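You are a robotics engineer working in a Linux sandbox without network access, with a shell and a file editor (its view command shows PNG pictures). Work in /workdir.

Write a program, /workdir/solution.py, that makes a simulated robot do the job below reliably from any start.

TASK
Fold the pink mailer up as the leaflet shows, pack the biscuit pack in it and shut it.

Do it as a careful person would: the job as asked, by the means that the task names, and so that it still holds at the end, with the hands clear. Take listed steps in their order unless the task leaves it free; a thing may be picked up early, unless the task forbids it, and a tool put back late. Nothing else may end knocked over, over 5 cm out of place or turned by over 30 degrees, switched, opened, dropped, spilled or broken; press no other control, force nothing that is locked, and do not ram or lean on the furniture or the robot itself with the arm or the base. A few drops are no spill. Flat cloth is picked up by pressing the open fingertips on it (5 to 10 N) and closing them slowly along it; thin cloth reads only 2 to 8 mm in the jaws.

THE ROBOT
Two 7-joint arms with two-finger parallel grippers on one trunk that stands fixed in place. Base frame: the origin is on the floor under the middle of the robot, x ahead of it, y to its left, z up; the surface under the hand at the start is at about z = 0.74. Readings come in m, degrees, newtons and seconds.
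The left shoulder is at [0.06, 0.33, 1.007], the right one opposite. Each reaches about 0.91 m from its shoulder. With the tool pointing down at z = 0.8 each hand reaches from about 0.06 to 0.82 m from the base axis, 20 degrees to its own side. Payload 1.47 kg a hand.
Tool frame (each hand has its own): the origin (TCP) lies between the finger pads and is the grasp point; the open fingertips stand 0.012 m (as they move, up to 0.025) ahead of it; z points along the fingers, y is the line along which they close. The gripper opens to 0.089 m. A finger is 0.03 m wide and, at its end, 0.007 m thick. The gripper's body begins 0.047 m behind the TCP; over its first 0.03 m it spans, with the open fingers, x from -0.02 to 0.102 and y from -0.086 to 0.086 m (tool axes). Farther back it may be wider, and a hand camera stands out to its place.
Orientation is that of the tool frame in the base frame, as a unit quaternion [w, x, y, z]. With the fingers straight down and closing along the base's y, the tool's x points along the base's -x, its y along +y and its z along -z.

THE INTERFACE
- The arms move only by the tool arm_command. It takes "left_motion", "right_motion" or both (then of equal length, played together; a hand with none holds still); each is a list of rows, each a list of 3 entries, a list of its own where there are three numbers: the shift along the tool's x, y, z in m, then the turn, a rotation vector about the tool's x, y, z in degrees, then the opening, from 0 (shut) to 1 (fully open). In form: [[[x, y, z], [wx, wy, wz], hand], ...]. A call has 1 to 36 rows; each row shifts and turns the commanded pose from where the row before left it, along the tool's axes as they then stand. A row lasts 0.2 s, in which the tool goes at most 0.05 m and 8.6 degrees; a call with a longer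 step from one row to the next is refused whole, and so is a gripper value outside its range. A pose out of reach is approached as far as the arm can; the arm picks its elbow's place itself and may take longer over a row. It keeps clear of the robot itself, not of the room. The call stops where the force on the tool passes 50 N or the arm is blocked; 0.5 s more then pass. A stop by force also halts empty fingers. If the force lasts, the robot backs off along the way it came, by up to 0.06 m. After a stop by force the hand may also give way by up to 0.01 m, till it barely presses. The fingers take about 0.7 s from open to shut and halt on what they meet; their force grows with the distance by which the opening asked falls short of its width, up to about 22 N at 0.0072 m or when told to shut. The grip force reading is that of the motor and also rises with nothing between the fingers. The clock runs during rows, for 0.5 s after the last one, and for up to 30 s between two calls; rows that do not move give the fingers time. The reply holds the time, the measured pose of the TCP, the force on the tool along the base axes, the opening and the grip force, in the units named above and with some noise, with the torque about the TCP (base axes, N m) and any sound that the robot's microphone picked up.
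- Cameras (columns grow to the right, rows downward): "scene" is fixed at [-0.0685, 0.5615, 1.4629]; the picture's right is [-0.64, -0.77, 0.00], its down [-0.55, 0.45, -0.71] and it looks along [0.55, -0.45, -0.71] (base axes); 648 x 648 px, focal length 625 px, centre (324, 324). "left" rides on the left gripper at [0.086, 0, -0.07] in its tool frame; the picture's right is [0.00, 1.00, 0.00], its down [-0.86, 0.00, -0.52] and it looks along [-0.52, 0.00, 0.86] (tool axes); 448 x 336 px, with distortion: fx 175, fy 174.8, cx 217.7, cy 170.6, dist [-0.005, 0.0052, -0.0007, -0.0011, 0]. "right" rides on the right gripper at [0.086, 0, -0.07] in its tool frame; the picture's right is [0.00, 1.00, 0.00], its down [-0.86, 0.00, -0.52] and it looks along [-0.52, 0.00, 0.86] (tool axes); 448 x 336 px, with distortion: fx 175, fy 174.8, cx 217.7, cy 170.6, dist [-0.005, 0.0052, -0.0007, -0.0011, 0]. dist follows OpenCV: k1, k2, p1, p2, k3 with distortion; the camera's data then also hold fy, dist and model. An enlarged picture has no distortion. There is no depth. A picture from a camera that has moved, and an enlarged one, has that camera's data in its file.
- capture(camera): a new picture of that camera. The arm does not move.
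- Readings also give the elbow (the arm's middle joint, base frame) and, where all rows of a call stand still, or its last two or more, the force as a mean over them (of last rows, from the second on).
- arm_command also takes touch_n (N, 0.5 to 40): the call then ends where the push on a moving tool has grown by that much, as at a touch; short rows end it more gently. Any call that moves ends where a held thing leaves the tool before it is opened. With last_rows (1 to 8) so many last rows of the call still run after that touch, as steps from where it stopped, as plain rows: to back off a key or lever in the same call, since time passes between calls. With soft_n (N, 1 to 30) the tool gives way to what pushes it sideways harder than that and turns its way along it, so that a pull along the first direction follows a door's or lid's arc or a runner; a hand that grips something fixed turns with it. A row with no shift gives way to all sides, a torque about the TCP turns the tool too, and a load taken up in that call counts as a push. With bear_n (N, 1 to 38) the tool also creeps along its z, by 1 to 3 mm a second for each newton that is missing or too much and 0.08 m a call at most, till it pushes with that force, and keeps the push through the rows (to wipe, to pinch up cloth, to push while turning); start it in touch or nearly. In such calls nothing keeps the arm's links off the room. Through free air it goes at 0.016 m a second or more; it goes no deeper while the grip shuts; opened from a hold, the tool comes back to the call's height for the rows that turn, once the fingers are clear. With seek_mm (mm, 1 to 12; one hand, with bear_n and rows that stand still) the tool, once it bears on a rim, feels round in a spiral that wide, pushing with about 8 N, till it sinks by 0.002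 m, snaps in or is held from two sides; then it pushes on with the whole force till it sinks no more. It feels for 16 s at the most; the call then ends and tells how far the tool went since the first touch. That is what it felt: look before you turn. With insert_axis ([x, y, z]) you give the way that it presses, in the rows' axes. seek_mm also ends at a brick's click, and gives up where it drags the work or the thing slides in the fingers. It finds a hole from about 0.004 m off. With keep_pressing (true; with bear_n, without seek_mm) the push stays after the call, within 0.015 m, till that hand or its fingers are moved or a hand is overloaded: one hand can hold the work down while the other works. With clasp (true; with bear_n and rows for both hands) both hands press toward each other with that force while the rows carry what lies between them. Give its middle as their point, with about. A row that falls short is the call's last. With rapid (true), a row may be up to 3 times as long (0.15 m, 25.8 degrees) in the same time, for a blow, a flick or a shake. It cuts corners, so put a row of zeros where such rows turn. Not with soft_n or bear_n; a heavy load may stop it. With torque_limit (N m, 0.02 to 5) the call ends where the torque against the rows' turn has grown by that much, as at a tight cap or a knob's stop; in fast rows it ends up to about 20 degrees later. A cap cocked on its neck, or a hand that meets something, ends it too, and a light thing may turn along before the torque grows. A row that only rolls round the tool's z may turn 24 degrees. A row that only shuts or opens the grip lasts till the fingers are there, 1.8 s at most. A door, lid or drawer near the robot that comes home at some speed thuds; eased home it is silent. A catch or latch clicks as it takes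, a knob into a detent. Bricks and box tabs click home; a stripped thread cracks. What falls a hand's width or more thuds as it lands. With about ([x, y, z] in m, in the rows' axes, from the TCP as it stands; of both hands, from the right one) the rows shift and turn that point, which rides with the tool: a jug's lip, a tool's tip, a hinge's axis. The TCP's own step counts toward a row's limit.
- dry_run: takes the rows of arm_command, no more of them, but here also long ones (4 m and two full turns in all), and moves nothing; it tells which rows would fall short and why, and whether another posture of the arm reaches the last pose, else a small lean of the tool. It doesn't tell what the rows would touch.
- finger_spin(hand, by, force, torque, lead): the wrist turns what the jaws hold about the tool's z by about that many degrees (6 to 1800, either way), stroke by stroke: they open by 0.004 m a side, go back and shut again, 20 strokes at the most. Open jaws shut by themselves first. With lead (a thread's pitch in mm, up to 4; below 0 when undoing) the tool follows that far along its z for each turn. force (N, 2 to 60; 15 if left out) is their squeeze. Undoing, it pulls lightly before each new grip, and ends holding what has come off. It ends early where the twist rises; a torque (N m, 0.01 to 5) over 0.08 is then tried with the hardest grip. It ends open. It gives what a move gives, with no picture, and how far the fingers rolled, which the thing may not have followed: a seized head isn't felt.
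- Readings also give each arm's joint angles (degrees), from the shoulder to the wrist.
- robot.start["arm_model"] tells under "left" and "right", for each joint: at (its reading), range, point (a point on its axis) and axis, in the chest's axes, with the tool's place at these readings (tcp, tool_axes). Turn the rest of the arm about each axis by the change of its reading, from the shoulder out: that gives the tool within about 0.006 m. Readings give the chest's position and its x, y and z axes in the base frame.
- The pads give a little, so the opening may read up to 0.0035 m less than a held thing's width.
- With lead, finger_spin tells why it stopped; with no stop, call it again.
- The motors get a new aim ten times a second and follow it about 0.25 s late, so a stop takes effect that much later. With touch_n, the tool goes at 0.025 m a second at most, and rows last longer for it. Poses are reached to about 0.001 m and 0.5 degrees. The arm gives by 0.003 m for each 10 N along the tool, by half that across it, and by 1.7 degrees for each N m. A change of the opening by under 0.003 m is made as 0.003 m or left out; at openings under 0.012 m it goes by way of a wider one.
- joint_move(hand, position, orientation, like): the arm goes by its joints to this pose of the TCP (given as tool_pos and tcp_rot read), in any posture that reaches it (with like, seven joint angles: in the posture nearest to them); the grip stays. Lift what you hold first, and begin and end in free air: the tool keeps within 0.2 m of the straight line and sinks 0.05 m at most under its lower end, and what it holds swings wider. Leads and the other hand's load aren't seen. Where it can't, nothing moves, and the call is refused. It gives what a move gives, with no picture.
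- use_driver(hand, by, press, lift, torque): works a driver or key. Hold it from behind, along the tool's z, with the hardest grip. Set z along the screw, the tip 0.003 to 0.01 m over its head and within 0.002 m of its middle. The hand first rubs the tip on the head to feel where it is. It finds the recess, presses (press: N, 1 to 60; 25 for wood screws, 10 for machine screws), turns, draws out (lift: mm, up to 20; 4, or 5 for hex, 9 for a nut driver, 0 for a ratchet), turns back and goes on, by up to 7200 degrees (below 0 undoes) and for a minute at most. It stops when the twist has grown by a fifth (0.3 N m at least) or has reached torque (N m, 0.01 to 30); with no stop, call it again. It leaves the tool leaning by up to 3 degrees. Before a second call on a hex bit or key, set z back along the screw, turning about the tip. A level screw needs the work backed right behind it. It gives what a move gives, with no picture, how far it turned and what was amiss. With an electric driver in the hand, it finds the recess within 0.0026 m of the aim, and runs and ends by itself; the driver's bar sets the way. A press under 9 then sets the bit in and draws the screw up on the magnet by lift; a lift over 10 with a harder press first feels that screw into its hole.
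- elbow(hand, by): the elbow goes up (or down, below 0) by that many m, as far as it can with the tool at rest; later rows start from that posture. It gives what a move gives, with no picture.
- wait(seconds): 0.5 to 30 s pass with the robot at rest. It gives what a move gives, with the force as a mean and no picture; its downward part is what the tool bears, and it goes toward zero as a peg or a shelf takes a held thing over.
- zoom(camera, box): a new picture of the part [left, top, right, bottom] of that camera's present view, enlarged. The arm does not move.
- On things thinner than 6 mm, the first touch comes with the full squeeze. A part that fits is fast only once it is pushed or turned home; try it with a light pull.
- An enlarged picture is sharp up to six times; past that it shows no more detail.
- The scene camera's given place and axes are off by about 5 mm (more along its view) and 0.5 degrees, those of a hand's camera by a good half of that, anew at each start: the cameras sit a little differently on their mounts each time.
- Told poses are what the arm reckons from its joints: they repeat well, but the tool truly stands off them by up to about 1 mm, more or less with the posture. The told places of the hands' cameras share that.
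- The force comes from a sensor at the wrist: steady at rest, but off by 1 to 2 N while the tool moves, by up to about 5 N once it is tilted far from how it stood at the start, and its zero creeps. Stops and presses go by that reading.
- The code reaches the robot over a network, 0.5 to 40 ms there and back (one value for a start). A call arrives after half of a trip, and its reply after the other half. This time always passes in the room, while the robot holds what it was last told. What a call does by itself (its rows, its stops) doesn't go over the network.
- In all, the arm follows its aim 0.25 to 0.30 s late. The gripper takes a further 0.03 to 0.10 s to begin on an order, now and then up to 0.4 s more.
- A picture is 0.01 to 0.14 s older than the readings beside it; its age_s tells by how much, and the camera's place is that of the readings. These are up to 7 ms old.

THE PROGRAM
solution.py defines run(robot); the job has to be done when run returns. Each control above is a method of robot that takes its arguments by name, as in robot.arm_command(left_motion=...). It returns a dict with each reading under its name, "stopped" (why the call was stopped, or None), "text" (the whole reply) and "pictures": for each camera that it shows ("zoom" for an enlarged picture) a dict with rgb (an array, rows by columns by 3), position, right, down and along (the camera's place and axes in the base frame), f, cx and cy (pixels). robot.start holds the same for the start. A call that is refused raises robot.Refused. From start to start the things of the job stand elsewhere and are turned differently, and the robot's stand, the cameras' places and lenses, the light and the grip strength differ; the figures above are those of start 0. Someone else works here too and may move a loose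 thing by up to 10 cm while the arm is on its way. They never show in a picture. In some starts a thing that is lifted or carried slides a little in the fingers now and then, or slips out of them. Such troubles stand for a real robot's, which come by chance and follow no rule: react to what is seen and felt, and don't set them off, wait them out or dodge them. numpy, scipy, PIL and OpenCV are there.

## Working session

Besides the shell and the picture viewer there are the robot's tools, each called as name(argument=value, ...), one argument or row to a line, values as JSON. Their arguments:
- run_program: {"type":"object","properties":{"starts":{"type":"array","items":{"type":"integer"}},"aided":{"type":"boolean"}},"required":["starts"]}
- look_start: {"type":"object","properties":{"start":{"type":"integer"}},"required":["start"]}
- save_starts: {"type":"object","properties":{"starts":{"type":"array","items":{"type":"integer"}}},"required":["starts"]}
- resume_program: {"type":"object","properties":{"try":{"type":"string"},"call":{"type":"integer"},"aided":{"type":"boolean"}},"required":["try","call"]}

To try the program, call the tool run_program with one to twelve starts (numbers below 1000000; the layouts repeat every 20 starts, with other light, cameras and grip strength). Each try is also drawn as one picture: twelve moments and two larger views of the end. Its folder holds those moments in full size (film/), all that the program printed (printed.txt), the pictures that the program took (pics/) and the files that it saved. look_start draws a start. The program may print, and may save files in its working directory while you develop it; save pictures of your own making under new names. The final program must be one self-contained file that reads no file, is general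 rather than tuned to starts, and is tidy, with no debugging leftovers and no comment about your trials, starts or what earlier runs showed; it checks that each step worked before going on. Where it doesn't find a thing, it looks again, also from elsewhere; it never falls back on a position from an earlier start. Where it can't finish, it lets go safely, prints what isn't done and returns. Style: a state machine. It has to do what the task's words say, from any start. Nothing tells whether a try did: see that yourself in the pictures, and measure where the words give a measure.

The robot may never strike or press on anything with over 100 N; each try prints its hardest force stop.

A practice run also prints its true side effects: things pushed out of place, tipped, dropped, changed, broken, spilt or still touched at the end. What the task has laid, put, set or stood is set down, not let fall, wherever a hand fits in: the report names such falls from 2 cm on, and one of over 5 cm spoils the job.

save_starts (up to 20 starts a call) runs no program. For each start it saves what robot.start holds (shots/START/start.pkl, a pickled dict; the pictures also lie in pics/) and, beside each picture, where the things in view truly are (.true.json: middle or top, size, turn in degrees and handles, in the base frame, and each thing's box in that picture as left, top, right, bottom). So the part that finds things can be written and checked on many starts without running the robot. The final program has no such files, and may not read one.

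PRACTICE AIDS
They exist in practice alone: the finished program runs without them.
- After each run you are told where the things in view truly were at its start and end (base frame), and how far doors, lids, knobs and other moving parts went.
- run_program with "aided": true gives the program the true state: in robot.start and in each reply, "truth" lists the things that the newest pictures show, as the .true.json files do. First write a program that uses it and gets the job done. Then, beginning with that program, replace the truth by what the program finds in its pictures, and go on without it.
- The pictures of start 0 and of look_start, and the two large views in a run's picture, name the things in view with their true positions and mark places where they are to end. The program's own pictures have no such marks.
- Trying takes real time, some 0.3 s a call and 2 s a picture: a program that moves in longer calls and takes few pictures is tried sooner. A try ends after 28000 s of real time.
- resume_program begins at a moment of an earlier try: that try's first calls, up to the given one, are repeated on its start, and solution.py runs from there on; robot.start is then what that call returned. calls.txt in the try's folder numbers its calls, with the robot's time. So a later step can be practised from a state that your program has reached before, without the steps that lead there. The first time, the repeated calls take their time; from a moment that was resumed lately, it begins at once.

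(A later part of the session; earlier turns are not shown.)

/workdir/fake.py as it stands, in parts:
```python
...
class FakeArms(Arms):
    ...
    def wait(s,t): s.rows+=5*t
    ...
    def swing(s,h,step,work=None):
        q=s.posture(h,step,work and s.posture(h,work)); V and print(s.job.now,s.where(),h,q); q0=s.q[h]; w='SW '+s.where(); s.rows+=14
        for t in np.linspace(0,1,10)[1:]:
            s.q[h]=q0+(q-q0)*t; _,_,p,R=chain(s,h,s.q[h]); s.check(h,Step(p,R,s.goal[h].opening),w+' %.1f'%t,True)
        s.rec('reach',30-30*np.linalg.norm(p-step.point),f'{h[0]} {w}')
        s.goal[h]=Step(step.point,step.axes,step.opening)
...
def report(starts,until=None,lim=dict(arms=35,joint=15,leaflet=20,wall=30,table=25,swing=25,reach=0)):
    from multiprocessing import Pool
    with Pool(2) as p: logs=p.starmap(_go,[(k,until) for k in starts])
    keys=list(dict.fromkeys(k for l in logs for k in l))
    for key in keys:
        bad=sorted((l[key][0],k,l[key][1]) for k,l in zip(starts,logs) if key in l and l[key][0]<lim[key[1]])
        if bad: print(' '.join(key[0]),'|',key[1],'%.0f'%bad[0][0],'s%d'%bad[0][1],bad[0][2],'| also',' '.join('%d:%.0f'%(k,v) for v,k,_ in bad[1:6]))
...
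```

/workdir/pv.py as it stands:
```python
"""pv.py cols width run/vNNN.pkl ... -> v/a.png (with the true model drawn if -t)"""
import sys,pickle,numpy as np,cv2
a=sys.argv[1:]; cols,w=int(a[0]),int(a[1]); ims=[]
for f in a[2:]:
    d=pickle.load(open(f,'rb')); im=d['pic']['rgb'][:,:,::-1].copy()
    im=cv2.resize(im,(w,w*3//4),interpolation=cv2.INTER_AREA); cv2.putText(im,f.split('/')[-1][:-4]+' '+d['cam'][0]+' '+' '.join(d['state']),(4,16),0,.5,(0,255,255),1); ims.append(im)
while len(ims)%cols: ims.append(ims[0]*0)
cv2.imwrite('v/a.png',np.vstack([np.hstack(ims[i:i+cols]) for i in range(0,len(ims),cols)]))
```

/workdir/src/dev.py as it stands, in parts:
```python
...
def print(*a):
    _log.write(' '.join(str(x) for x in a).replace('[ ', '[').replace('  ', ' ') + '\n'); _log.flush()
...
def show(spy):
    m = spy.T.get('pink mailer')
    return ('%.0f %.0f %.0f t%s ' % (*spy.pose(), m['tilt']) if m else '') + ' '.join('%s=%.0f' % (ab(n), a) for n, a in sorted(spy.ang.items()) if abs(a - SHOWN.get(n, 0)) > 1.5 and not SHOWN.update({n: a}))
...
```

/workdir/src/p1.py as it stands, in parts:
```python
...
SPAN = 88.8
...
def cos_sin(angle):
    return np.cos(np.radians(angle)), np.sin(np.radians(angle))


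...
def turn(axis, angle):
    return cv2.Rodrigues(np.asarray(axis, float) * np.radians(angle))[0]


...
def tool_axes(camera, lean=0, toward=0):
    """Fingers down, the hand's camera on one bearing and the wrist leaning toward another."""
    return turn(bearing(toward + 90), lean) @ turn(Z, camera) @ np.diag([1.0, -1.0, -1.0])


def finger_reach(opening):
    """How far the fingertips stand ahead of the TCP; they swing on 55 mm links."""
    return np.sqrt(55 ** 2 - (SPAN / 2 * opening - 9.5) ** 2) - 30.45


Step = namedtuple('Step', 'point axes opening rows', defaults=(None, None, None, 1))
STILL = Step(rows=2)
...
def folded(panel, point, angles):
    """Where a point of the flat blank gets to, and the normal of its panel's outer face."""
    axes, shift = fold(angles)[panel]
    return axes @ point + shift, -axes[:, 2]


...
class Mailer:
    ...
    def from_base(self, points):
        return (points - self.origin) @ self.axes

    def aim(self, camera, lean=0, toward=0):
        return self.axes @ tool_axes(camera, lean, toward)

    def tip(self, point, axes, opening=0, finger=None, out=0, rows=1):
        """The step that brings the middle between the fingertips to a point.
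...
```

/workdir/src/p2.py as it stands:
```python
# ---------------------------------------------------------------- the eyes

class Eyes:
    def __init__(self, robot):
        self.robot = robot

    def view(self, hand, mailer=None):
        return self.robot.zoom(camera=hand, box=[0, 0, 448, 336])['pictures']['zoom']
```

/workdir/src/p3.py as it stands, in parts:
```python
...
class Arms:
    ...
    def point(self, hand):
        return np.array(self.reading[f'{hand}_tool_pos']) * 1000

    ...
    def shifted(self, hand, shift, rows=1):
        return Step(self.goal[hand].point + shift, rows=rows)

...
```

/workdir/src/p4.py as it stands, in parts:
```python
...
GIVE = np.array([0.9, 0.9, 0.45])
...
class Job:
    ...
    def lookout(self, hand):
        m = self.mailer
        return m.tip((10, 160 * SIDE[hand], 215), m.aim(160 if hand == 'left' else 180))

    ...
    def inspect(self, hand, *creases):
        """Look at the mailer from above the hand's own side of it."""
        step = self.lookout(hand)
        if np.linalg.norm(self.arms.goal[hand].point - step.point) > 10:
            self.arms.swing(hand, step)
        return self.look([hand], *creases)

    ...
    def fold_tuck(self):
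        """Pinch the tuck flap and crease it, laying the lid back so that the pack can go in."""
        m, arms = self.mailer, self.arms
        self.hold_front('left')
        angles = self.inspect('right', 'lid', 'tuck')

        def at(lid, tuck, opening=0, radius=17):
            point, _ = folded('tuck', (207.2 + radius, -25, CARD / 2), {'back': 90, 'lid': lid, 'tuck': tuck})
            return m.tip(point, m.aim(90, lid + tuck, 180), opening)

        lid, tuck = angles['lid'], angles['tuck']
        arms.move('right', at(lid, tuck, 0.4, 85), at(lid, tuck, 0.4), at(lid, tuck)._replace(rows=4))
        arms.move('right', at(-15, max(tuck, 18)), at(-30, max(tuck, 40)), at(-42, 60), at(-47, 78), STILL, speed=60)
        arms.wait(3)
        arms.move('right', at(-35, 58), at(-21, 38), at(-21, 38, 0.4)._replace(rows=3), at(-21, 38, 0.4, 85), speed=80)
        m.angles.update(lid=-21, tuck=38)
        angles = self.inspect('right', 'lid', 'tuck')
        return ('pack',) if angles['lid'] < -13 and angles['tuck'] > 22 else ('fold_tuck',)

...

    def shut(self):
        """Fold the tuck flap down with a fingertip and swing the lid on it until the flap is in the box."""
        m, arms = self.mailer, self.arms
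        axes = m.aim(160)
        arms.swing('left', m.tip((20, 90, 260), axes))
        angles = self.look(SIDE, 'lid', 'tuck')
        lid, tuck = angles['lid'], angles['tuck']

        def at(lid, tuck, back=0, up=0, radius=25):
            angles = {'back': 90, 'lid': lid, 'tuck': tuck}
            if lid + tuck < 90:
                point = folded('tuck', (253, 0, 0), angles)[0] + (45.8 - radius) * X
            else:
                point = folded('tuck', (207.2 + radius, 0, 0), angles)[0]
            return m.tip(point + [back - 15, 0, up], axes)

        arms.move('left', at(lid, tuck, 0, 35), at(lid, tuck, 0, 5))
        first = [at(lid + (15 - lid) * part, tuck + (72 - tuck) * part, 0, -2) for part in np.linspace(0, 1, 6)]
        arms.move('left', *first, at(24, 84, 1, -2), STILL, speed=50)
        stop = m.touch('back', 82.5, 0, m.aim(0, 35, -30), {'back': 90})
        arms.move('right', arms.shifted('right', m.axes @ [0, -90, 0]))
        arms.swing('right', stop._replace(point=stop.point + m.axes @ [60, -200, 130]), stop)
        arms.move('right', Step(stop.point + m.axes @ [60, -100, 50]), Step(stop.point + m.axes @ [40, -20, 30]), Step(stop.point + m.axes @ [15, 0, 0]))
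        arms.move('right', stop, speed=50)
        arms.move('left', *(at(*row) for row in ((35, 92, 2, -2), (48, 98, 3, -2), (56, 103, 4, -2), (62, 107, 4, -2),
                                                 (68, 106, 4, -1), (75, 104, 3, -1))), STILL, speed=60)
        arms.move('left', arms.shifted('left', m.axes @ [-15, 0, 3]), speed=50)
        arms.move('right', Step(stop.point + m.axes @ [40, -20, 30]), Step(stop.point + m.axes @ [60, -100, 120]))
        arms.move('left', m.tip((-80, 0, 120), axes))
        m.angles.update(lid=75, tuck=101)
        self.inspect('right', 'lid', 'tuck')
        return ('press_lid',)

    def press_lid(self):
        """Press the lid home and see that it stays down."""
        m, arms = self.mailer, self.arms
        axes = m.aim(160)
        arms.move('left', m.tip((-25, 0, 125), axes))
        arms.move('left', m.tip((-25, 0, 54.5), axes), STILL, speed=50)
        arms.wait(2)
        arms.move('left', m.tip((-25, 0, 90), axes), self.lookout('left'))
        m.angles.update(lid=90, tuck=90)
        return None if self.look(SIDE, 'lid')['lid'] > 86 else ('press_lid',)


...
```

```bash
cd /workdir && for d in $(ls -d runs/* | tail -2); do echo $d; grep -v " jm " $d/log.txt; done
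```

```text
runs/048_start1
== survey call 0 t=0
== crease_back call 12 t=22
  15 l [-0.2 -2.1 23.2] w0.0
  16 l [0.4 -2.4 24.7] w0.0
  17 l [0.3 -0.9 25.3] w0.0
 look 21 406 167 26 t0 
  23 r [-0.1 -0.5 2.2] w44.9
  25 r [-9.5 -1.3 5.1] w46.3
  26 r [-6.7 -1.1 5.3] w46.1
  27 r [-6.4 -0.6 2.5] w46.1
  31 l [0. -3.4 26.7] w0.0
  32 l [-0.6 -1. 30. ] w0.0
 look 34 406 167 26 t0 B=19
== crease_front call 34 t=55
 look 37 406 167 26 t0 
  39 r [-13.  -2.9  6.8] w47.3
  40 r [-14.6 -2.7  5.6] w47.5
  41 r [-8. -1.9 2.4] w46.1
  45 l [-1.3 -3.6 32.9] w0.0
  46 l [0.6 -0.8 27.8] w0.0
 look 48 407 168 27 t0 F=17
== fold_front call 48 t=73
  51 r [-6.6 -2.1 12.1] w46.3
 look 56 409 169 28 t0 F=86 LFE=-12 RFE=-12
== fold_back call 56 t=93
  60 r [1.3 1.9 23.2] w0.0
  61 r [0.5 0.4 27. ] w0.0
  63 l [3.3 -0.8 1.3] w0.0
  64 l [3.4 -0.6 1.3] w0.0 [-15 30 31 113  7 64 129]
  65 l [6.4 5.1 22.8] w0.0 [-15 29 32 116  5 60 130]
  67 l [0.3 0.4 0.4] w0.0 [-14 51 27 78  5 90 127]
 look 70 409 168 28 t0 B=89 LBE=-19 RBE=-19
== carry call 70 t=136
 look 78 409 210 -27 t0 B=84 F=90 RFE=-11
== fold_ear left back call 78 t=156
 look 79 409 210 -27 t0 
 look 86 409 210 -27 t0 B=79 LBE=94
== fold_ear left front call 86 t=172
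 look 87 409 210 -27 t0 
 look 94 409 210 -27 t0 LFE=93
== fold_ear right back call 94 t=185
 look 101 409 210 -27 t0 
 look 108 410 210 -27 t0 RBE=93
== fold_ear right front call 108 t=218
 look 109 410 210 -27 t0 
 look 116 410 210 -27 t0 RFE=93
== square_back call 116 t=233
 look 117 410 210 -27 t0 
 look 121 410 210 -27 t0 B=88
== raise_side right call 121 t=240
 look 122 410 210 -27 t0 
  126 r [0.6 -1.4 -0.3] w88.8
  127 r [0.5 -3. -0.3] w88.8
  128 l [0.2 4. 0.8] w2.9 r [0.7 -4.3 -0.2] w88.8
  129 r [0.5 -1.6 0.7] w15.1
 look 133 410 210 -27 t0 RI=3 RO=45 RT=22
== roll_side right call 133 t=260
  135 r [0.6 -2.  4.6] w33.6
  136 r [0.5 -1.9 -1.8] w9.1
  139 heard: click, click
  139 r [0.4 -0.5 2.2] w0.0
  140 r [0.5 0.7 4.4] w0.0
 look 143 410 210 -27 t0 RBE=89 RFE=90 RI=99 RO=90 RT=80
== raise_side left call 143 t=283
 look 150 410 210 -27 t0 
  154 l [0.5 2.5 0.4] w88.8
  155 l [0.5 2.5 0.4] w88.8 r [0.2 -2.9 -0.4] w9.6
  156 l [0.4 1.6 1.1] w15.1
 look 160 410 210 -27 t0 LI=3 LO=45 LT=22
== roll_side left call 160 t=316
  162 l [0.8 1.2 4.5] w34.8
  164 l [0.7 3. -2.1] w9.1
  167 l [0.6 -0.4 2.1] w0.0
  168 heard: click, click
  168 l [-0.4 -0.2 6.5] w0.0
  169 l [0.7 -0.9 9.3] w0.0
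 look 172 410 210 -27 t0 LBE=89 LFE=90 LI=98 LO=90 LT=81
== fold_wing left call 172 t=344
  176 l [1.9 3.5 0.9] w12.7
 look 181 410 210 -27 t0 B=90 LW=93
== fold_wing right call 181 t=370
  191 r [0.9 -3.7 -0.1] w12.5
 look 196 411 209 -27 t0 RW=94
== fold_tuck call 196 t=405
 look 197 411 209 -27 t0 
  199 r [0. 0.8 4.6] w3.1
 look 204 411 209 -27 t0 L=-20 T=41
== pack call 204 t=424
 pack [0.547, -0.172, 0.75] 123.0
 look 215 411 209 -27 t0 
  218 r [0.4 0.5 1.9] w49.9
 look 222 414 209 -29 t0 
== shut call 222 t=456
 look 225 414 209 -29 t0 
  227 l [-1.3 -0.1 5.1] w0.0
  231 r [1.3 -1.2 0.1] w0.0
  232 l [-2.2 0.  2. ] w0.0
  233 l [-1. -0.6 1.6] w0.0
 look 237 416 206 -30 t0 L=33 T=60
== press_lid call 237 t=482
 look 243 461 177 -35 t0 
== press_lid call 243 t=491
end t=491 461 177 -35 t0 
runs/048_start8
== survey call 0 t=0
== crease_back call 12 t=24
  15 l [-0.4 -2.4 23.1] w0.0
  16 l [0. -1.6 25.5] w0.0
  17 l [-0.2 0.6 25.9] w0.0
 look 21 312 44 -4 t0 
  23 r [0.4 -1.  2.6] w44.9
  25 r [-10.7  0.2  2.7] w46.9
  26 r [-7.2 -1.8 6.2] w46.0
  27 r [-6.4 -1.9 3. ] w46.0
  31 l [-0.6 -3.3 27.3] w0.0
  32 l [-1.1 -0.1 30.7] w0.0
  33 l [-0.2 1.9 28.8] w0.0
  34 l [0.9 -0. 27.7] w0.0
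 look 36 311 45 -4 t0 B=18
== crease_front call 36 t=60
 look 39 311 45 -4 t0 
  41 r [-13.5 -0.1  3.4] w47.3
  42 r [-13.3 -2.5  5.9] w47.3
  43 r [-7.7 -2.4 2.7] w46.0
  47 l [-1.7 -4.6 32.9] w0.0
  48 l [0.4 0.4 27.6] w0.0
 look 50 312 45 -3 t0 F=18
== fold_front call 50 t=79
  52 r [-0.2 -0.1 1.6] w44.9
  53 r [-5.4 -3.4 14.2] w46.0
 look 58 315 45 -2 t0 F=86 LFE=-12 RFE=-12
== fold_back call 58 t=98
  62 r [7.4 10.2 36.1] w0.0
  63 r [-2. -5.5 30.5] w0.0
  64 r [-0.2 0.9 25.8] w0.0
  66 l [5.5 0.3 1.7] w0.0
  67 l [3.9 0.1 1. ] w0.0
  68 l [5.5 5.7 23.5] w0.0 [15 28 26 114  7 63 124]
 look 73 314 45 -1 t0 B=89 LBE=-19 RBE=-19
== carry call 73 t=142
 look 81 409 210 -27 t0 B=87 F=90
== fold_ear left back call 81 t=160
 look 82 409 210 -27 t0 
 look 89 409 210 -27 t0 B=79 LBE=92
== fold_ear left front call 89 t=176
 look 90 409 210 -27 t0 
 look 97 409 210 -27 t0 LFE=94
== fold_ear right back call 97 t=190
 look 104 408 210 -27 t0 
 look 111 408 210 -27 t0 RBE=94
== fold_ear right front call 111 t=222
 look 112 408 210 -27 t0 
 look 119 408 210 -27 t0 RFE=94
== square_back call 119 t=236
 look 120 408 210 -27 t0 
 look 124 408 210 -27 t0 B=88
== raise_side right call 124 t=243
 look 125 408 210 -27 t0 
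  130 r [-0.1 -2.5 0. ] w88.9
  131 l [-0.7 3.9 0.6] w2.9 r [0.5 -3. -0.3] w88.9
  132 r [0.1 -0.9 1.3] w14.7
 look 136 409 210 -27 t0 RI=2 RO=45 RT=22
== roll_side right call 136 t=262
  138 r [0.2 -0.6 3.1] w33.2
  139 r [1.3 -0.9 -0.9] w9.2
  143 heard: click, click
  143 r [0.4 1.1 4.3] w0.0
  144 r [1.2 1.3 7. ] w0.0
 look 147 409 210 -27 t0 RBE=89 RFE=90 RI=99 RO=90 RT=81
== raise_side left call 147 t=287
 look 154 410 210 -27 t0 
  158 l [-0.3 2.1 0. ] w88.9
  159 l [-0.  4. -0.2] w88.9 r [0.6 -3.6 2. ] w9.7
  160 l [-0.4 1.2 1.5] w14.3
 look 164 409 210 -27 t0 LI=3 LO=45 LT=24
== roll_side left call 164 t=319
  166 l [0.2 0.9 3.6] w34.8
  167 l [0.4 2.6 -0.3] w9.2
  170 heard: click, click
  170 l [-0.5 0.5 1.8] w0.0
  171 l [0.5 0. 5.9] w0.0
 look 174 409 210 -27 t0 LBE=89 LFE=90 LI=99 LO=90 LT=80
== fold_wing left call 174 t=340
  178 l [0.7 3.2 0. ] w12.3
 look 183 409 210 -27 t0 B=90 LW=94
== fold_wing right call 183 t=367
  193 r [0.6 -2.8 0.6] w12.8
 look 198 409 211 -27 t0 RW=93
== fold_tuck call 198 t=404
 look 199 409 211 -27 t0 
  201 r [-0.3 -0.1 4.8] w3.3
 look 206 409 211 -27 t0 L=-20 T=41
== pack call 206 t=422
 pack [0.453, -0.262, 0.75] -165.0
 look 217 409 211 -27 t0 
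  220 r [1.1 0.8 2.7] w49.9
  221 r [0.2 0.1 -0.1] w60.1 [35  7 25 117 -4 55  0]
 look 224 410 207 -23 t0 
== shut call 224 t=455
 look 227 410 207 -23 t0 
  229 l [-1.9 0.3 4.9] w0.0
  234 l [-3.8 -0.3 1.7] w0.0
 look 239 409 207 -23 t0 L=71 T=102
== press_lid call 239 t=482
  241 l [-0.7 0.4 2.9] w0.0
 look 245 409 207 -23 t0 L=91 T=89
The mailer is folded, packed and shut.
end t=494 409 207 -23 t0 
```

```bash
cd /workdir
cp src/p4.py /tmp/p4_048.py; ls runs/048_start1/v2*.pkl; python pv.py 4 440 runs/048_start1/v{197,204}.pkl $(ls runs/048_start1/v2[1-4]*.pkl)
```

```text
runs/048_start1/v204.pkl
runs/048_start1/v209.pkl
runs/048_start1/v212.pkl
runs/048_start1/v215.pkl
runs/048_start1/v217.pkl
runs/048_start1/v222.pkl
runs/048_start1/v224.pkl
runs/048_start1/v225.pkl
runs/048_start1/v237.pkl
runs/048_start1/v242.pkl
runs/048_start1/v243.pkl
```

View /workdir/v/a.png

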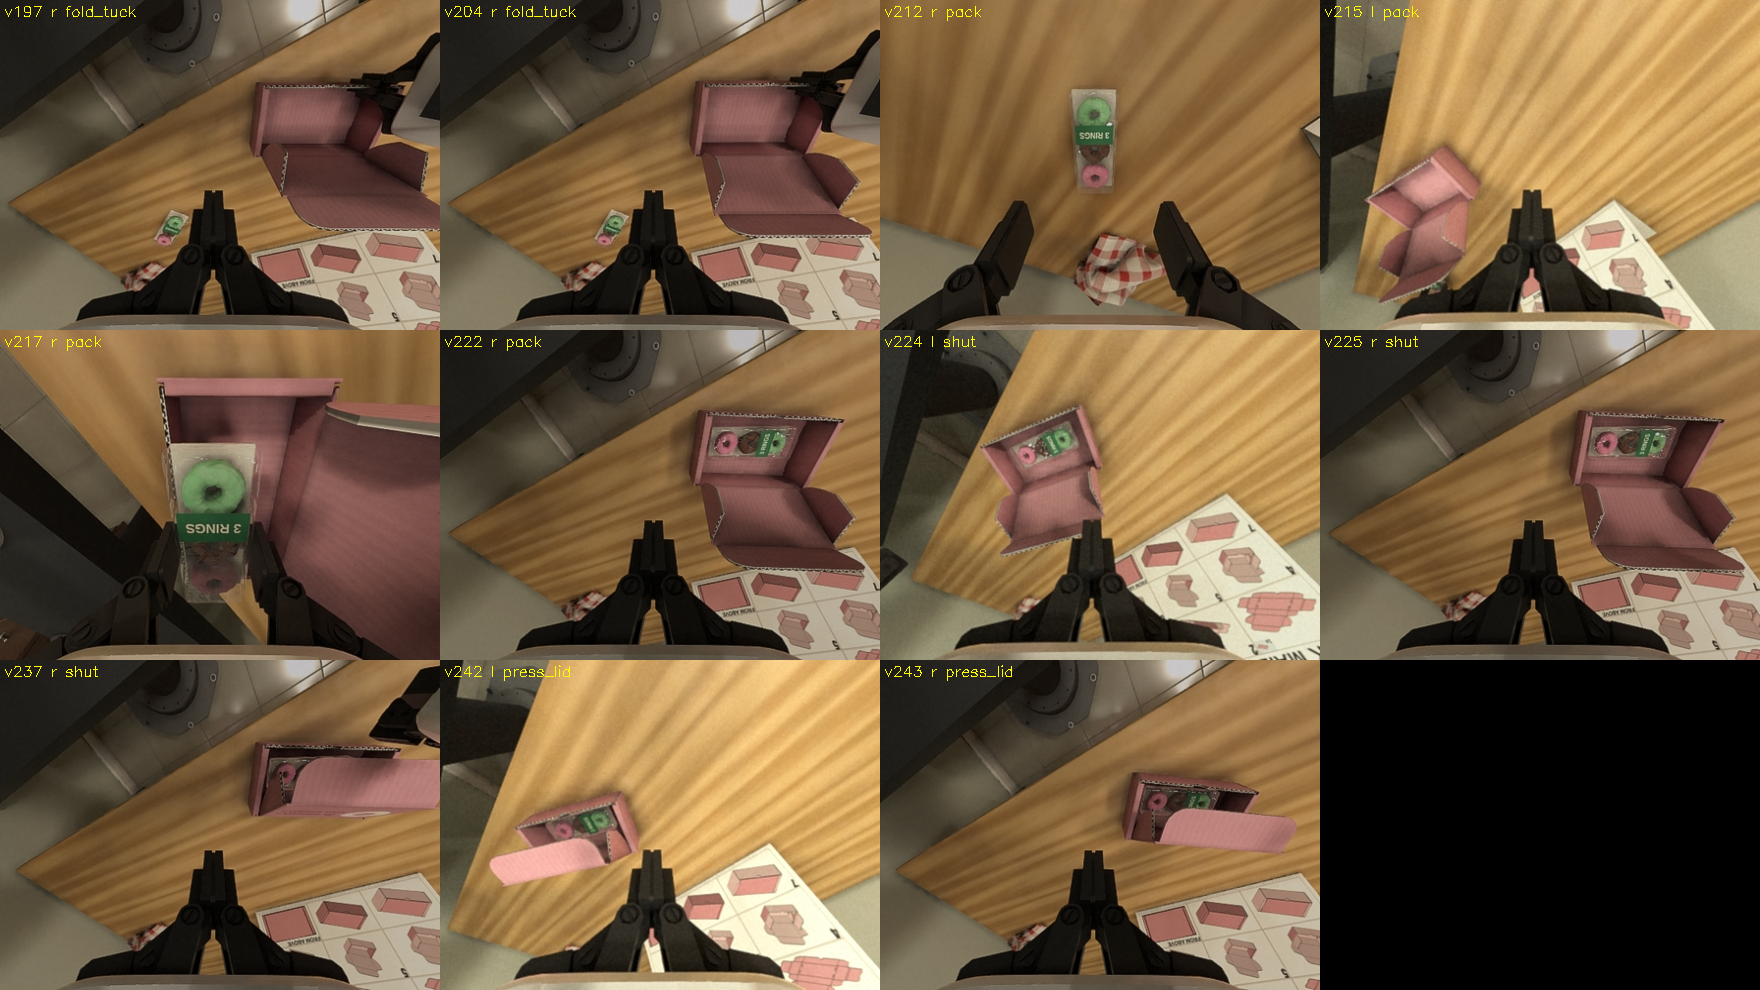

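```bash
cd /workdir && cat >> src/dev.py <<'EOF'
def stepwise(job, hand):
    """log true angles after every step of this hand's moves"""
    mv = job.arms.move
    def move(h, *steps, **kw):
        if h != hand or len(steps) < 4: return mv(h, *steps, **kw)
        for st in steps:
            mv(h, st, **kw); job.robot.capture(camera='scene'); m = job.mailer
            print('    tip', m.from_base(job.arms.point(h) + job.arms.goal[h].axes[:, 2] * finger_reach(0)), show(job.robot))
    job.arms.move = move
EOF
./B 'RESUME="/workdir/runs/048_start1/s222.pkl"' 'HOOK=lambda j: stepwise(j,"left")' 'STOP_AT=lambda s,j: s[0]=="press_lid"'
```

```text
(no output)
```

resume_program(
  try="048_start1",
  call=222,
  aided=true,
)

```text
start 1: the program ran to its end; ended at 491 s after 43 calls; force stops 0; side effects: none; picture: runs/049_start1/film.png
truly, at the start (base frame, m): pink mailer middle [0.406, 0.167, 0.741], turned -64.0 degrees; biscuit pack middle [0.547, -0.172, 0.75], turned 123.0 degrees; pink mailer inside top [0.41, 0.169, 0.743], turned -64.0 degrees; pink mailer right inner wall middle [0.486, 0.007, 0.741], turned to 0.0 degrees (shut 90.0, open 0.0); pink mailer right wall top middle [0.473, 0.033, 0.741], turned to 0.0 degrees (shut 90.0, open 0.0); pink mailer right front ear middle [0.386, 0.032, 0.741], turned to -0.0 degrees (shut 90.0, open 0.0); pink mailer right outer wall middle [0.459, 0.06, 0.741], turned to -0.0 degrees (shut 90.0, open 0.0); pink mailer right back ear middle [0.526, 0.101, 0.741], turned to 0.0 degrees (shut 90.0, open 0.0); pink mailer left outer wall middle [0.353, 0.275, 0.741], turned to -0.0 degrees (shut 90.0, open 0.0); pink mailer left back ear middle [0.426, 0.303, 0.741], turned to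 0.0 degrees (shut 90.0, open 0.0); pink mailer left wall top middle [0.34, 0.302, 0.741], turned to 0.0 degrees (shut 90.0, open 0.0); pink mailer front wall middle [0.336, 0.132, 0.741], turned to 0.0 degrees (shut 90.0, open 0.0); pink mailer back wall middle [0.477, 0.202, 0.741], turned to -0.0 degrees (shut 90.0, open 0.0); pink mailer left inner wall middle [0.327, 0.328, 0.741], turned to 0.0 degrees (shut 90.0, open 0.0); pink mailer left front ear middle [0.287, 0.234, 0.741], turned to -0.0 degrees (shut 90.0, open 0.0); pink mailer right lid wing middle [0.592, 0.146, 0.741], turned to 0.0 degrees (shut 90.0, open 0.0)
truly, at the end (base frame, m): pink mailer middle [0.415, 0.208, 0.741], turned -120.0 degrees; biscuit pack middle [0.406, 0.21, 0.753], turned 63.0 degrees; pink mailer inside top [0.418, 0.206, 0.743], turned -120.0 degrees; pink mailer tuck flap middle [0.394, 0.22, 0.88], turned to 62.7 degrees (shut 90.0, open 0.0); pink mailer lid middle [0.436, 0.195, 0.838], turned to 29.8 degrees (shut 90.0, open 0.0); pink mailer front wall middle [0.369, 0.234, 0.768], turned to 89.4 degrees (shut 90.0, open 0.0); pink mailer right lid wing middle [0.381, 0.134, 0.829], turned to 94.0 degrees (shut 90.0, open 0.0); pink mailer left lid wing middle [0.463, 0.273, 0.829], turned to 93.1 degrees (shut 90.0, open 0.0); pink mailer right wall top middle [0.369, 0.13, 0.795], turned to 81.1 degrees (shut 90.0, open 0.0); pink mailer left wall top middle [0.46, 0.286, 0.795], turned to 81.0 degrees (shut 90.0, open 0.0); pink mailer right front ear middle [0.343, 0.145, 0.767], turned to 89.5 degrees (shut 90.0, open 0.0); pink mailer left front ear middle [0.434, 0.301, 0.767], turned to 89.5 degrees (shut 90.0, open 0.0); pink mailer right inner wall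 middle [0.371, 0.133, 0.77], turned to 98.0 degrees (shut 90.0, open 0.0); pink mailer left inner wall middle [0.458, 0.282, 0.77], turned to 98.1 degrees (shut 90.0, open 0.0); pink mailer right outer wall middle [0.368, 0.127, 0.768], turned to 89.5 degrees (shut 90.0, open 0.0); pink mailer left outer wall middle [0.462, 0.288, 0.768], turned to 89.5 degrees (shut 90.0, open 0.0)
truly, parts that move: pink mailer right inner wall turns from 90 (shut) to 0 (open) degrees: 0 at the start, 0 to 107.1 on the way, 98 at the end; pink mailer right wall top turns from 90 (shut) to 0 (open) degrees: 0 at the start, 0 to 98.8 on the way, 81.1 at the end; pink mailer right front ear turns from 90 (shut) to 0 (open) degrees: -0 at the start, -27.5 to 161.7 on the way, 89.5 at the end; pink mailer right outer wall turns from 90 (shut) to 0 (open) degrees: -0 at the start, -0.1 to 90.6 on the way, 89.5 at the end; pink mailer right back ear turns from 90 (shut) to 0 (open) degrees: 0 at the start, -42.3 to 162.9 on the way, 89.5 at the end; pink mailer left outer wall turns from 90 (shut) to 0 (open) degrees: -0 at the start, -0 to 90.6 on the way, 89.5 at the end; pink mailer left back ear turns from 90 (shut) to 0 (open) degrees: 0 at the start, -42.3 to 163 on the way, 89.5 at the end; pink mailer left wall top turns from 90 (shut) to 0 (open) degrees: 0 at the start, 0 to 99.1 on the way, 81 at the end
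```

```bash
cd /workdir && cat $(ls -d runs/* | tail -1)/log.txt
```

```text
== shut call 222 t=456
 jm l [ 7 -12  0 120  0 72 138] [0 0 0 0 0 0 0]
 look 225 414 209 -29 t0 B=89 F=89 LBE=89 LFE=90 LI=98 LO=90 LT=81 LW=93 L=-20 RBE=89 RFE=89 RI=98 RO=90 RT=81 RW=94 T=41
  227 l [0.4 -0.  2.7] w0.0
  tip [80.1  0.6 192.8] 414 209 -29 t1 T=44
  229 l [0.4 0.6 2. ] w0.0
  tip [57.4  0.7 190.6] 414 209 -29 t0 L=-16 T=53
  231 l [0.4 -0.  2.2] w0.0
  tip [37.  0.9 186.3] 414 209 -30 t0 L=-10 T=59
  233 l [0.4 0.9 2.7] w0.0
  tip [18.2  0.6 179. ] 414 209 -30 t0 B=91 L=-3 T=66
  235 l [-0.7 0.9 3.1] w0.0
  tip [ 0.7  0.8 167.9] 414 209 -30 t0 L=4 T=72
  237 l [-0.6 1.  3.5] w0.0
  tip [-13.4  0.3 155.3] 414 208 -29 t0 L=12 T=78
  239 l [-1. -0.3 4.5] w0.0
  tip [-27.1  0.3 140.6] 414 208 -29 t0 L=20 T=89
  241 l [-1.1 -0.4 4.7] w0.0
  tip [-27.1  0.3 140.6] 414 208 -29 t0 
 jm r [23  7  0 120 39 64 31] [-3 0 3 0 0 0 0]
  246 r [1.8 -0.6 -0.1] w0.0
  247 l [-1.4 0.8 4.1] w0.0
  tip [-40.  0.4 122.8] 414 208 -29 t0 L=30 T=99
  249 l [-2.3 -0.7 3.8] w0.0
  tip [-51.8  0.3 101. ] 414 208 -29 t0 L=44 T=104
  251 l [-2.9 0.3 3.6] w0.0
  tip [-54.6  0.3 86.8] 415 207 -30 t0 L=52 T=109
  253 l [-3.6 -0.1 3.3] w0.0
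  tip [-56.5  0.4 76.1] 415 207 -30 t0 L=58 T=112
  255 l [-2.2 -0.9 2.3] w0.0
  tip [-58.4  0.1 66.8] 415 207 -30 t0 
  257 l [-2.1 -0.1 1.6] w0.0
  tip [-59.8 -0.1 55.2] 414 208 -30 t0 L=40 T=103
  259 l [-1.7 -0.1 1.3] w0.0
  tip [-59.7 -0.  55.3] 414 208 -30 t0 
 jm r [54  3  0 112  0 65 -97] [-9 0 9 0 -1 0 1]
 look 265 415 208 -30 t0 L=30 T=63
== press_lid call 265 t=491
end t=491 415 208 -30 t0 
```

```bash
cd /workdir
python - <<'EOF'
def rep(a,b,n=1):
    global s
    assert s.count(a)>=1,a
    s=s.replace(a,b)
s=open('src/p4.py').read()
rep("""        arms.move('right', at(-15, max(tuck, 18)), at(-30, max(tuck, 40)), at(-42, 60), at(-47, 78), STILL, speed=60)
        arms.wait(3)
        arms.move('right', at(-35, 58), at(-21, 38), at(-21, 38, 0.4)._replace(rows=3), at(-21, 38, 0.4, 85), speed=80)
        m.angles.update(lid=-21, tuck=38)
""","""        arms.move('right', *(at(min(lid, back), max(tuck, bent)) for back, bent in (
            (-15, 18), (-30, 40), (-42, 62), (-50, 82), (-54, 100))), STILL, speed=60)
        arms.wait(3)
        arms.move('right', at(-40, 78), at(-24, 55), at(-24, 55, 0.4)._replace(rows=3), at(-24, 55, 0.4, 85), speed=80)
        m.angles.update(lid=-24, tuck=55)
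""")
i=s.index("    def shut(self):"); j=s.index("    def press_lid(self):")
s=s[:i]+'''    def shut(self):
        """Turn the lid down with the rear finger while the front one steers the tuck flap into the box."""
        m, arms = self.mailer, self.arms
        self.inspect('left', 'lid', 'tuck')
        angles = self.inspect('right', 'lid', 'tuck')
        start = angles['lid'], angles['tuck']

        def at(lid, tuck, press=1.0):
            angles = {'back': 90, 'lid': lid, 'tuck': tuck}
            point, normal = folded('tuck', (207.2 + 28, 0, 0), angles)
            gap = np.linalg.norm(point - folded('lid', (207.2 - 28, 0, 0), angles)[0]) - 3
            lean = lid + tuck / 2 - 90
            behind = 6.5 * np.clip((100 - lid - tuck) / 20, 0, 1)
            return m.tip(point - 4 * press * GIVE * normal, m.aim(90, max(0, lean), 180),
                         (gap + max(0, -lean) / 4) / SPAN, 180, behind)

        def on_lid(lid, lean, opening):
            point, _ = folded('lid', (207.2 - 28, 0, 0), {'back': 90, 'lid': lid})
            return m.tip(point - 2 * Z, m.aim(90, lean, 180), opening, 0)

        rows = [np.maximum(start, row) for row in ((-18, 64), (-8, 72), (5, 80), (20, 89), (30, 96), (40, 102),
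                                                   (50, 108), (58, 112), (65, 113), (71, 110))]
        touch = at(*start, -0.5)
        arms.swing('left', touch._replace(point=touch.point + m.axes @ [0, 60, 70]))
        arms.move('left', Step(touch.point + m.axes @ [8, 0, 30]), touch)
        arms.move('left', *(at(*row, 0.6) for row in rows if row[0] <= 20), STILL, speed=50)
        stop = m.touch('back', 82.5, 0, m.aim(0, 35, -30), {'back': 90})
        away = Step(stop.point + m.axes @ [40, -20, 30]), Step(stop.point + m.axes @ [60, -100, 50])
        arms.move('right', arms.shifted('right', m.axes @ [0, -90, 0]))
        arms.swing('right', stop._replace(point=stop.point + m.axes @ [60, -200, 130]), stop)
        arms.move('right', *away[::-1], Step(stop.point + m.axes @ [15, 0, 0]))
        arms.move('right', stop, speed=50)
        arms.move('left', *(at(*row) for row in rows if row[0] > 20), on_lid(73, 30, 0.6), on_lid(78, 22, 0.7),
                  on_lid(85, 15, 0.7), on_lid(92, 10, 0.7), STILL, speed=50)
        arms.move('right', *away)
        arms.move('left', arms.shifted('left', 60 * Z), self.lookout('left'))
        m.angles.update(lid=90, tuck=90)
        lid = self.inspect('right', 'lid', 'tuck')['lid']
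        return ('press_lid',) if lid > 66 else ('shut',)

'''+s[j:]
open('src/p4.py','w').write(s)
EOF
cat > t.py <<'EOF'
from fake import *
import fake
report([1,8])
EOF
export OMP_NUM_THREADS=1 OPENBLAS_NUM_THREADS=1; time python t.py
```

```text
crease_back | table 21 s1 l press_down:86<press_down:-179 | also 8:21
crease_front | arms 25 s8 l.knuckle/r.knuckle lift_edge:194<crease_front:228 | also 1:27
crease_front | table 24 s1 l press_down:86<press_down:-179 | also 8:24
raise_side right | arms 22 s1 l.box/r.knuckle raise_side:377 | also 8:22
raise_side left | arms 26 s1 l.knuckle/r.body raise_side:377 | also 8:26
fold_tuck | arms 0 s1 l.arm2/r.arm5 fold_tuck:465 | also 8:1
shut | arms 21 s1 l.finger/r.box shut:531 | also 8:21
shut | joint 0 s1 l.q4 shut:532 | also 8:0
shut | reach -1477 s8 l shut:532 | also 1:-1433
real	0m11.964s
user	0m23.000s
sys	0m0.077s
```

```bash
cd /workdir && python - <<'EOF'
def rep(a,b,n=1):
    global s
    assert s.count(a)>=1,a
    s=s.replace(a,b)
s=open('src/p4.py').read()
rep("""            angles = {'back': 90, 'lid': lid, 'tuck': tuck}
            point, normal = folded('tuck', (207.2 + 28, 0, 0), angles)
            gap = np.linalg.norm(point - folded('lid', (207.2 - 28, 0, 0), angles)[0]) - 3
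            lean = lid + tuck / 2 - 90
            behind = 6.5 * np.clip((100 - lid - tuck) / 20, 0, 1)
            return m.tip(point - 4 * press * GIVE * normal, m.aim(90, max(0, lean), 180),
                         (gap + max(0, -lean) / 4) / SPAN, 180, behind)
""","""            point, normal = folded('tuck', (207.2 + 28, 0, 0), {'back': 90, 'lid': lid, 'tuck': tuck})
            lean = np.clip((lid - 10) / 3, -10, 12)
            gap = 29 / cos_sin(lid - lean)[0] - 2
            behind = 6.5 * np.clip((100 - lid - tuck) / 20, 0, 1)
            return m.tip(point - 4 * press * GIVE * normal, m.aim(90, lean, 180), gap / SPAN, 180, behind)
""")
rep("""(207.2 - 28, 0, 0), {'back': 90, 'lid': lid})
            return m.tip(point - 2 * Z,""","""(105.6 + 54, 0, 0), {'back': 90, 'lid': lid})
            return m.tip(point - 3 * Z,""")
rep("""on_lid(73, 30, 0.6), on_lid(78, 22, 0.7),
                  on_lid(85, 15, 0.7), on_lid(92, 10, 0.7), STILL""","""on_lid(72, 8, 0.8)._replace(rows=3),
                  on_lid(82, 5, 0.8), on_lid(93, 5, 0.8), STILL""")
rep("return m.tip(point, m.aim(90, lid + tuck, 180), opening)","return m.tip(point, m.axes @ turn(-Y, lid + tuck) @ tool_axes(90, 15, -90), opening)")
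rep("def at(lid, tuck, opening=0, radius=17):\n            point, _ = folded('tuck', (207.2 + radius, -25,","def at(lid, tuck, opening=0, radius=18):\n            point, _ = folded('tuck', (207.2 + radius, -25,")
open('src/p4.py','w').write(s)
EOF
export OMP_NUM_THREADS=1 OPENBLAS_NUM_THREADS=1; time python t.py | grep -v "^crease\|^raise"; ./B 'RESUME="/workdir/runs/048_start1/s196.pkl"' 'STOP_AT=lambda s,j: s[0]=="press_lid" or j.tries[s]>1 or (s[0]=="shut" and stepwise(j,"left"))'
```

```text
fold_tuck | arms 33 s1 l.arm3/r.cam SW inspect:143<fold_tuck:467 0.1 | also 8:33
shut | arms 32 s8 l.box/r.knuckle shut:523 | also 1:32
real	0m12.061s
user	0m23.403s
sys	0m0.067s
```

resume_program(
  try="048_start1",
  call=196,
  aided=true,
)

```text
start 1: the program ran to its end; ended at 498 s after 70 calls; force stops 0; side effects: none; picture: runs/050_start1/film.png
truly, at the start (base frame, m): pink mailer middle [0.406, 0.167, 0.741], turned -64.0 degrees; biscuit pack middle [0.547, -0.172, 0.75], turned 123.0 degrees; pink mailer inside top [0.41, 0.169, 0.743], turned -64.0 degrees; pink mailer right inner wall middle [0.486, 0.007, 0.741], turned to 0.0 degrees (shut 90.0, open 0.0); pink mailer right wall top middle [0.473, 0.033, 0.741], turned to 0.0 degrees (shut 90.0, open 0.0); pink mailer right front ear middle [0.386, 0.032, 0.741], turned to -0.0 degrees (shut 90.0, open 0.0); pink mailer right outer wall middle [0.459, 0.06, 0.741], turned to -0.0 degrees (shut 90.0, open 0.0); pink mailer right back ear middle [0.526, 0.101, 0.741], turned to 0.0 degrees (shut 90.0, open 0.0); pink mailer left outer wall middle [0.353, 0.275, 0.741], turned to -0.0 degrees (shut 90.0, open 0.0); pink mailer left back ear middle [0.426, 0.303, 0.741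], turned to 0.0 degrees (shut 90.0, open 0.0); pink mailer left wall top middle [0.34, 0.302, 0.741], turned to 0.0 degrees (shut 90.0, open 0.0); pink mailer front wall middle [0.336, 0.132, 0.741], turned to 0.0 degrees (shut 90.0, open 0.0); pink mailer back wall middle [0.477, 0.202, 0.741], turned to -0.0 degrees (shut 90.0, open 0.0); pink mailer left inner wall middle [0.327, 0.328, 0.741], turned to 0.0 degrees (shut 90.0, open 0.0); pink mailer left front ear middle [0.287, 0.234, 0.741], turned to -0.0 degrees (shut 90.0, open 0.0); pink mailer right lid wing middle [0.592, 0.146, 0.741], turned to 0.0 degrees (shut 90.0, open 0.0)
truly, at the end (base frame, m): pink mailer middle [0.41, 0.209, 0.741], turned -116.0 degrees; biscuit pack middle [0.405, 0.213, 0.753], turned 63.0 degrees; pink mailer inside top [0.414, 0.207, 0.743], turned -116.0 degrees; pink mailer left wall top middle [0.45, 0.29, 0.795], turned to 81.0 degrees (shut 90.0, open 0.0); pink mailer right wall top middle [0.371, 0.128, 0.795], turned to 81.1 degrees (shut 90.0, open 0.0); pink mailer left lid wing middle [0.446, 0.281, 0.773], turned to 93.1 degrees (shut 90.0, open 0.0); pink mailer left outer wall middle [0.451, 0.293, 0.768], turned to 89.5 degrees (shut 90.0, open 0.0); pink mailer right lid wing middle [0.376, 0.136, 0.773], turned to 94.0 degrees (shut 90.0, open 0.0); pink mailer right outer wall middle [0.369, 0.125, 0.768], turned to 89.5 degrees (shut 90.0, open 0.0); pink mailer left inner wall middle [0.448, 0.287, 0.77], turned to 98.1 degrees (shut 90.0, open 0.0); pink mailer right inner wall middle [0.373, 0.131, 0.77], turned to 98.1 degrees (shut 90.0, open 0.0); pink mailer left back ear middle [0.476, 0.277, 0.766], turned to 89.5 degrees (shut 90.0, open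 0.0); pink mailer right back ear middle [0.397, 0.115, 0.766], turned to 89.5 degrees (shut 90.0, open 0.0); pink mailer left front ear middle [0.423, 0.303, 0.767], turned to 89.5 degrees (shut 90.0, open 0.0); pink mailer right front ear middle [0.344, 0.141, 0.767], turned to 89.5 degrees (shut 90.0, open 0.0); pink mailer lid middle [0.411, 0.209, 0.792], turned to 91.5 degrees (shut 90.0, open 0.0)
truly, parts that move: pink mailer right inner wall turns from 90 (shut) to 0 (open) degrees: 0 at the start, 0 to 107.1 on the way, 98.1 at the end; pink mailer right wall top turns from 90 (shut) to 0 (open) degrees: 0 at the start, 0 to 98.8 on the way, 81.1 at the end; pink mailer right front ear turns from 90 (shut) to 0 (open) degrees: -0 at the start, -27.5 to 161.7 on the way, 89.5 at the end; pink mailer right outer wall turns from 90 (shut) to 0 (open) degrees: -0 at the start, -0.1 to 90.6 on the way, 89.5 at the end; pink mailer right back ear turns from 90 (shut) to 0 (open) degrees: 0 at the start, -42.3 to 162.9 on the way, 89.5 at the end; pink mailer left outer wall turns from 90 (shut) to 0 (open) degrees: -0 at the start, -0 to 90.6 on the way, 89.5 at the end; pink mailer left back ear turns from 90 (shut) to 0 (open) degrees: 0 at the start, -42.3 to 163 on the way, 89.5 at the end; pink mailer left wall top turns from 90 (shut) to 0 (open) degrees: 0 at the start, 0 to 99.1 on the way, 81 at the end
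```

```bash
cd /workdir && cat $(ls -d runs/* | tail -1)/log.txt
```

```text
== fold_tuck call 196 t=405
 look 197 411 209 -27 t0 B=90 F=90 LBE=90 LFE=90 LI=98 LO=90 LT=81 LW=93 RBE=90 RFE=90 RI=98 RO=90 RT=81 RW=94
  199 r [-0.2 -1.  4. ] w2.9
 jm r [54  3  0 112  0 65 -99] [1 0 -1 0 0 0 0]
 look 204 411 209 -27 t0 L=-25 T=55
== pack call 204 t=425
 jm l [-15  2  0 112  0 66 108] [-3 0 3 0 0 0 0]
 jm r [ 28 -18  0 127  0  72 -102] [0 0 0 0 0 0 0]
 pack [0.547, -0.172, 0.75] 123.0
 jm r [ 18  14  0 115  0  50 -105] [-1 0 1 0 0 0 0]
 look 215 411 209 -27 t0 
  218 r [-0.2 -0.4 2. ] w49.9
 jm r [54  3  0 112  0 65 -99] [-15  0 15  0 -1  0  1]
 look 222 412 207 -26 t0 
== shut call 222 t=456
 jm l [-2 -8  0 123  0 64 132] [-1 0 1 0 0 0 0]
 look 224 412 207 -26 t0 
 look 225 412 207 -26 t0 
 jm l [15 11 0 96 -2 83 79] [-1 0 2 0 0 0 0]
  229 l [-0.1 0.3 1.5] w28.1
  tip [83.5 -0.1 168.4] 412 207 -26 t0 L=-16 T=61
  231 l [0.8 -0.7 2. ] w28.1
  tip [61.6 -0.4 167. ] 411 207 -26 t0 L=-8 T=68
  233 l [0.2 -1.5 2.8] w28.1
  tip [34.  -0.1 159.7] 411 207 -26 t0 L=6 T=77
  235 l [-0.9 -0.7 3.8] w28.1
  tip [ 5.8 -0.2 144.5] 411 207 -26 t0 L=22 T=85
  237 l [-1.4 -1.1 4.8] w28.3
  tip [ 5.7 -0.1 144.3] 411 207 -26 t0 
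 jm r [22 10  0 116 38 67 29] [-2 0 2 0 0 0 0]
  243 l [-2. -0.7 5.1] w28.3
  tip [-5.2  0.6 130.3] 413 207 -26 t0 L=33 T=94
  245 l [-3.7 -0.  5.5] w31.9
  tip [-14.2  0.3 114.8] 413 207 -26 t0 L=44 T=100
  247 l [-4.6 -0.2 4.5] w36.0
  tip [-18.7  0.5 98.2] 414 206 -26 t0 L=54 T=106
  249 l [-4.8 0.8 3.7] w41.3
  tip [-19.8  0.2 84.3] 416 205 -26 t0 L=62
  251 l [-5.6 -1.2 3. ] w46.8
  tip [-18.8  0.3 72.4] 416 205 -26 t0 L=70
  253 l [-5.1 -1.2 2.2] w55.2
  tip [-17.  0.2 61.7] 416 205 -26 t0 L=75 T=102
  tip [-32.7  0.1 59.1] 410 209 -26 t0 T=101
  257 l [0.6 -1.8 4.7] w72.0
  tip [-33.9 -0.2 54.4] 410 209 -26 t0 L=79 T=99
  259 l [-0. -1.3 4.1] w72.0
  tip [-34.5 -0.4 43.9] 410 209 -26 t0 L=92 T=88
  261 l [0.2 -1.3 4.1] w72.0
  tip [-34.4 -0.3 43.9] 410 209 -26 t0 
 jm r [ 53  3  0 112  0  65 -101] [-5 0 6 0 0 0 0]
 look 266 410 209 -26 t0 
== press_lid call 266 t=498
end t=498 410 209 -26 t0 
```

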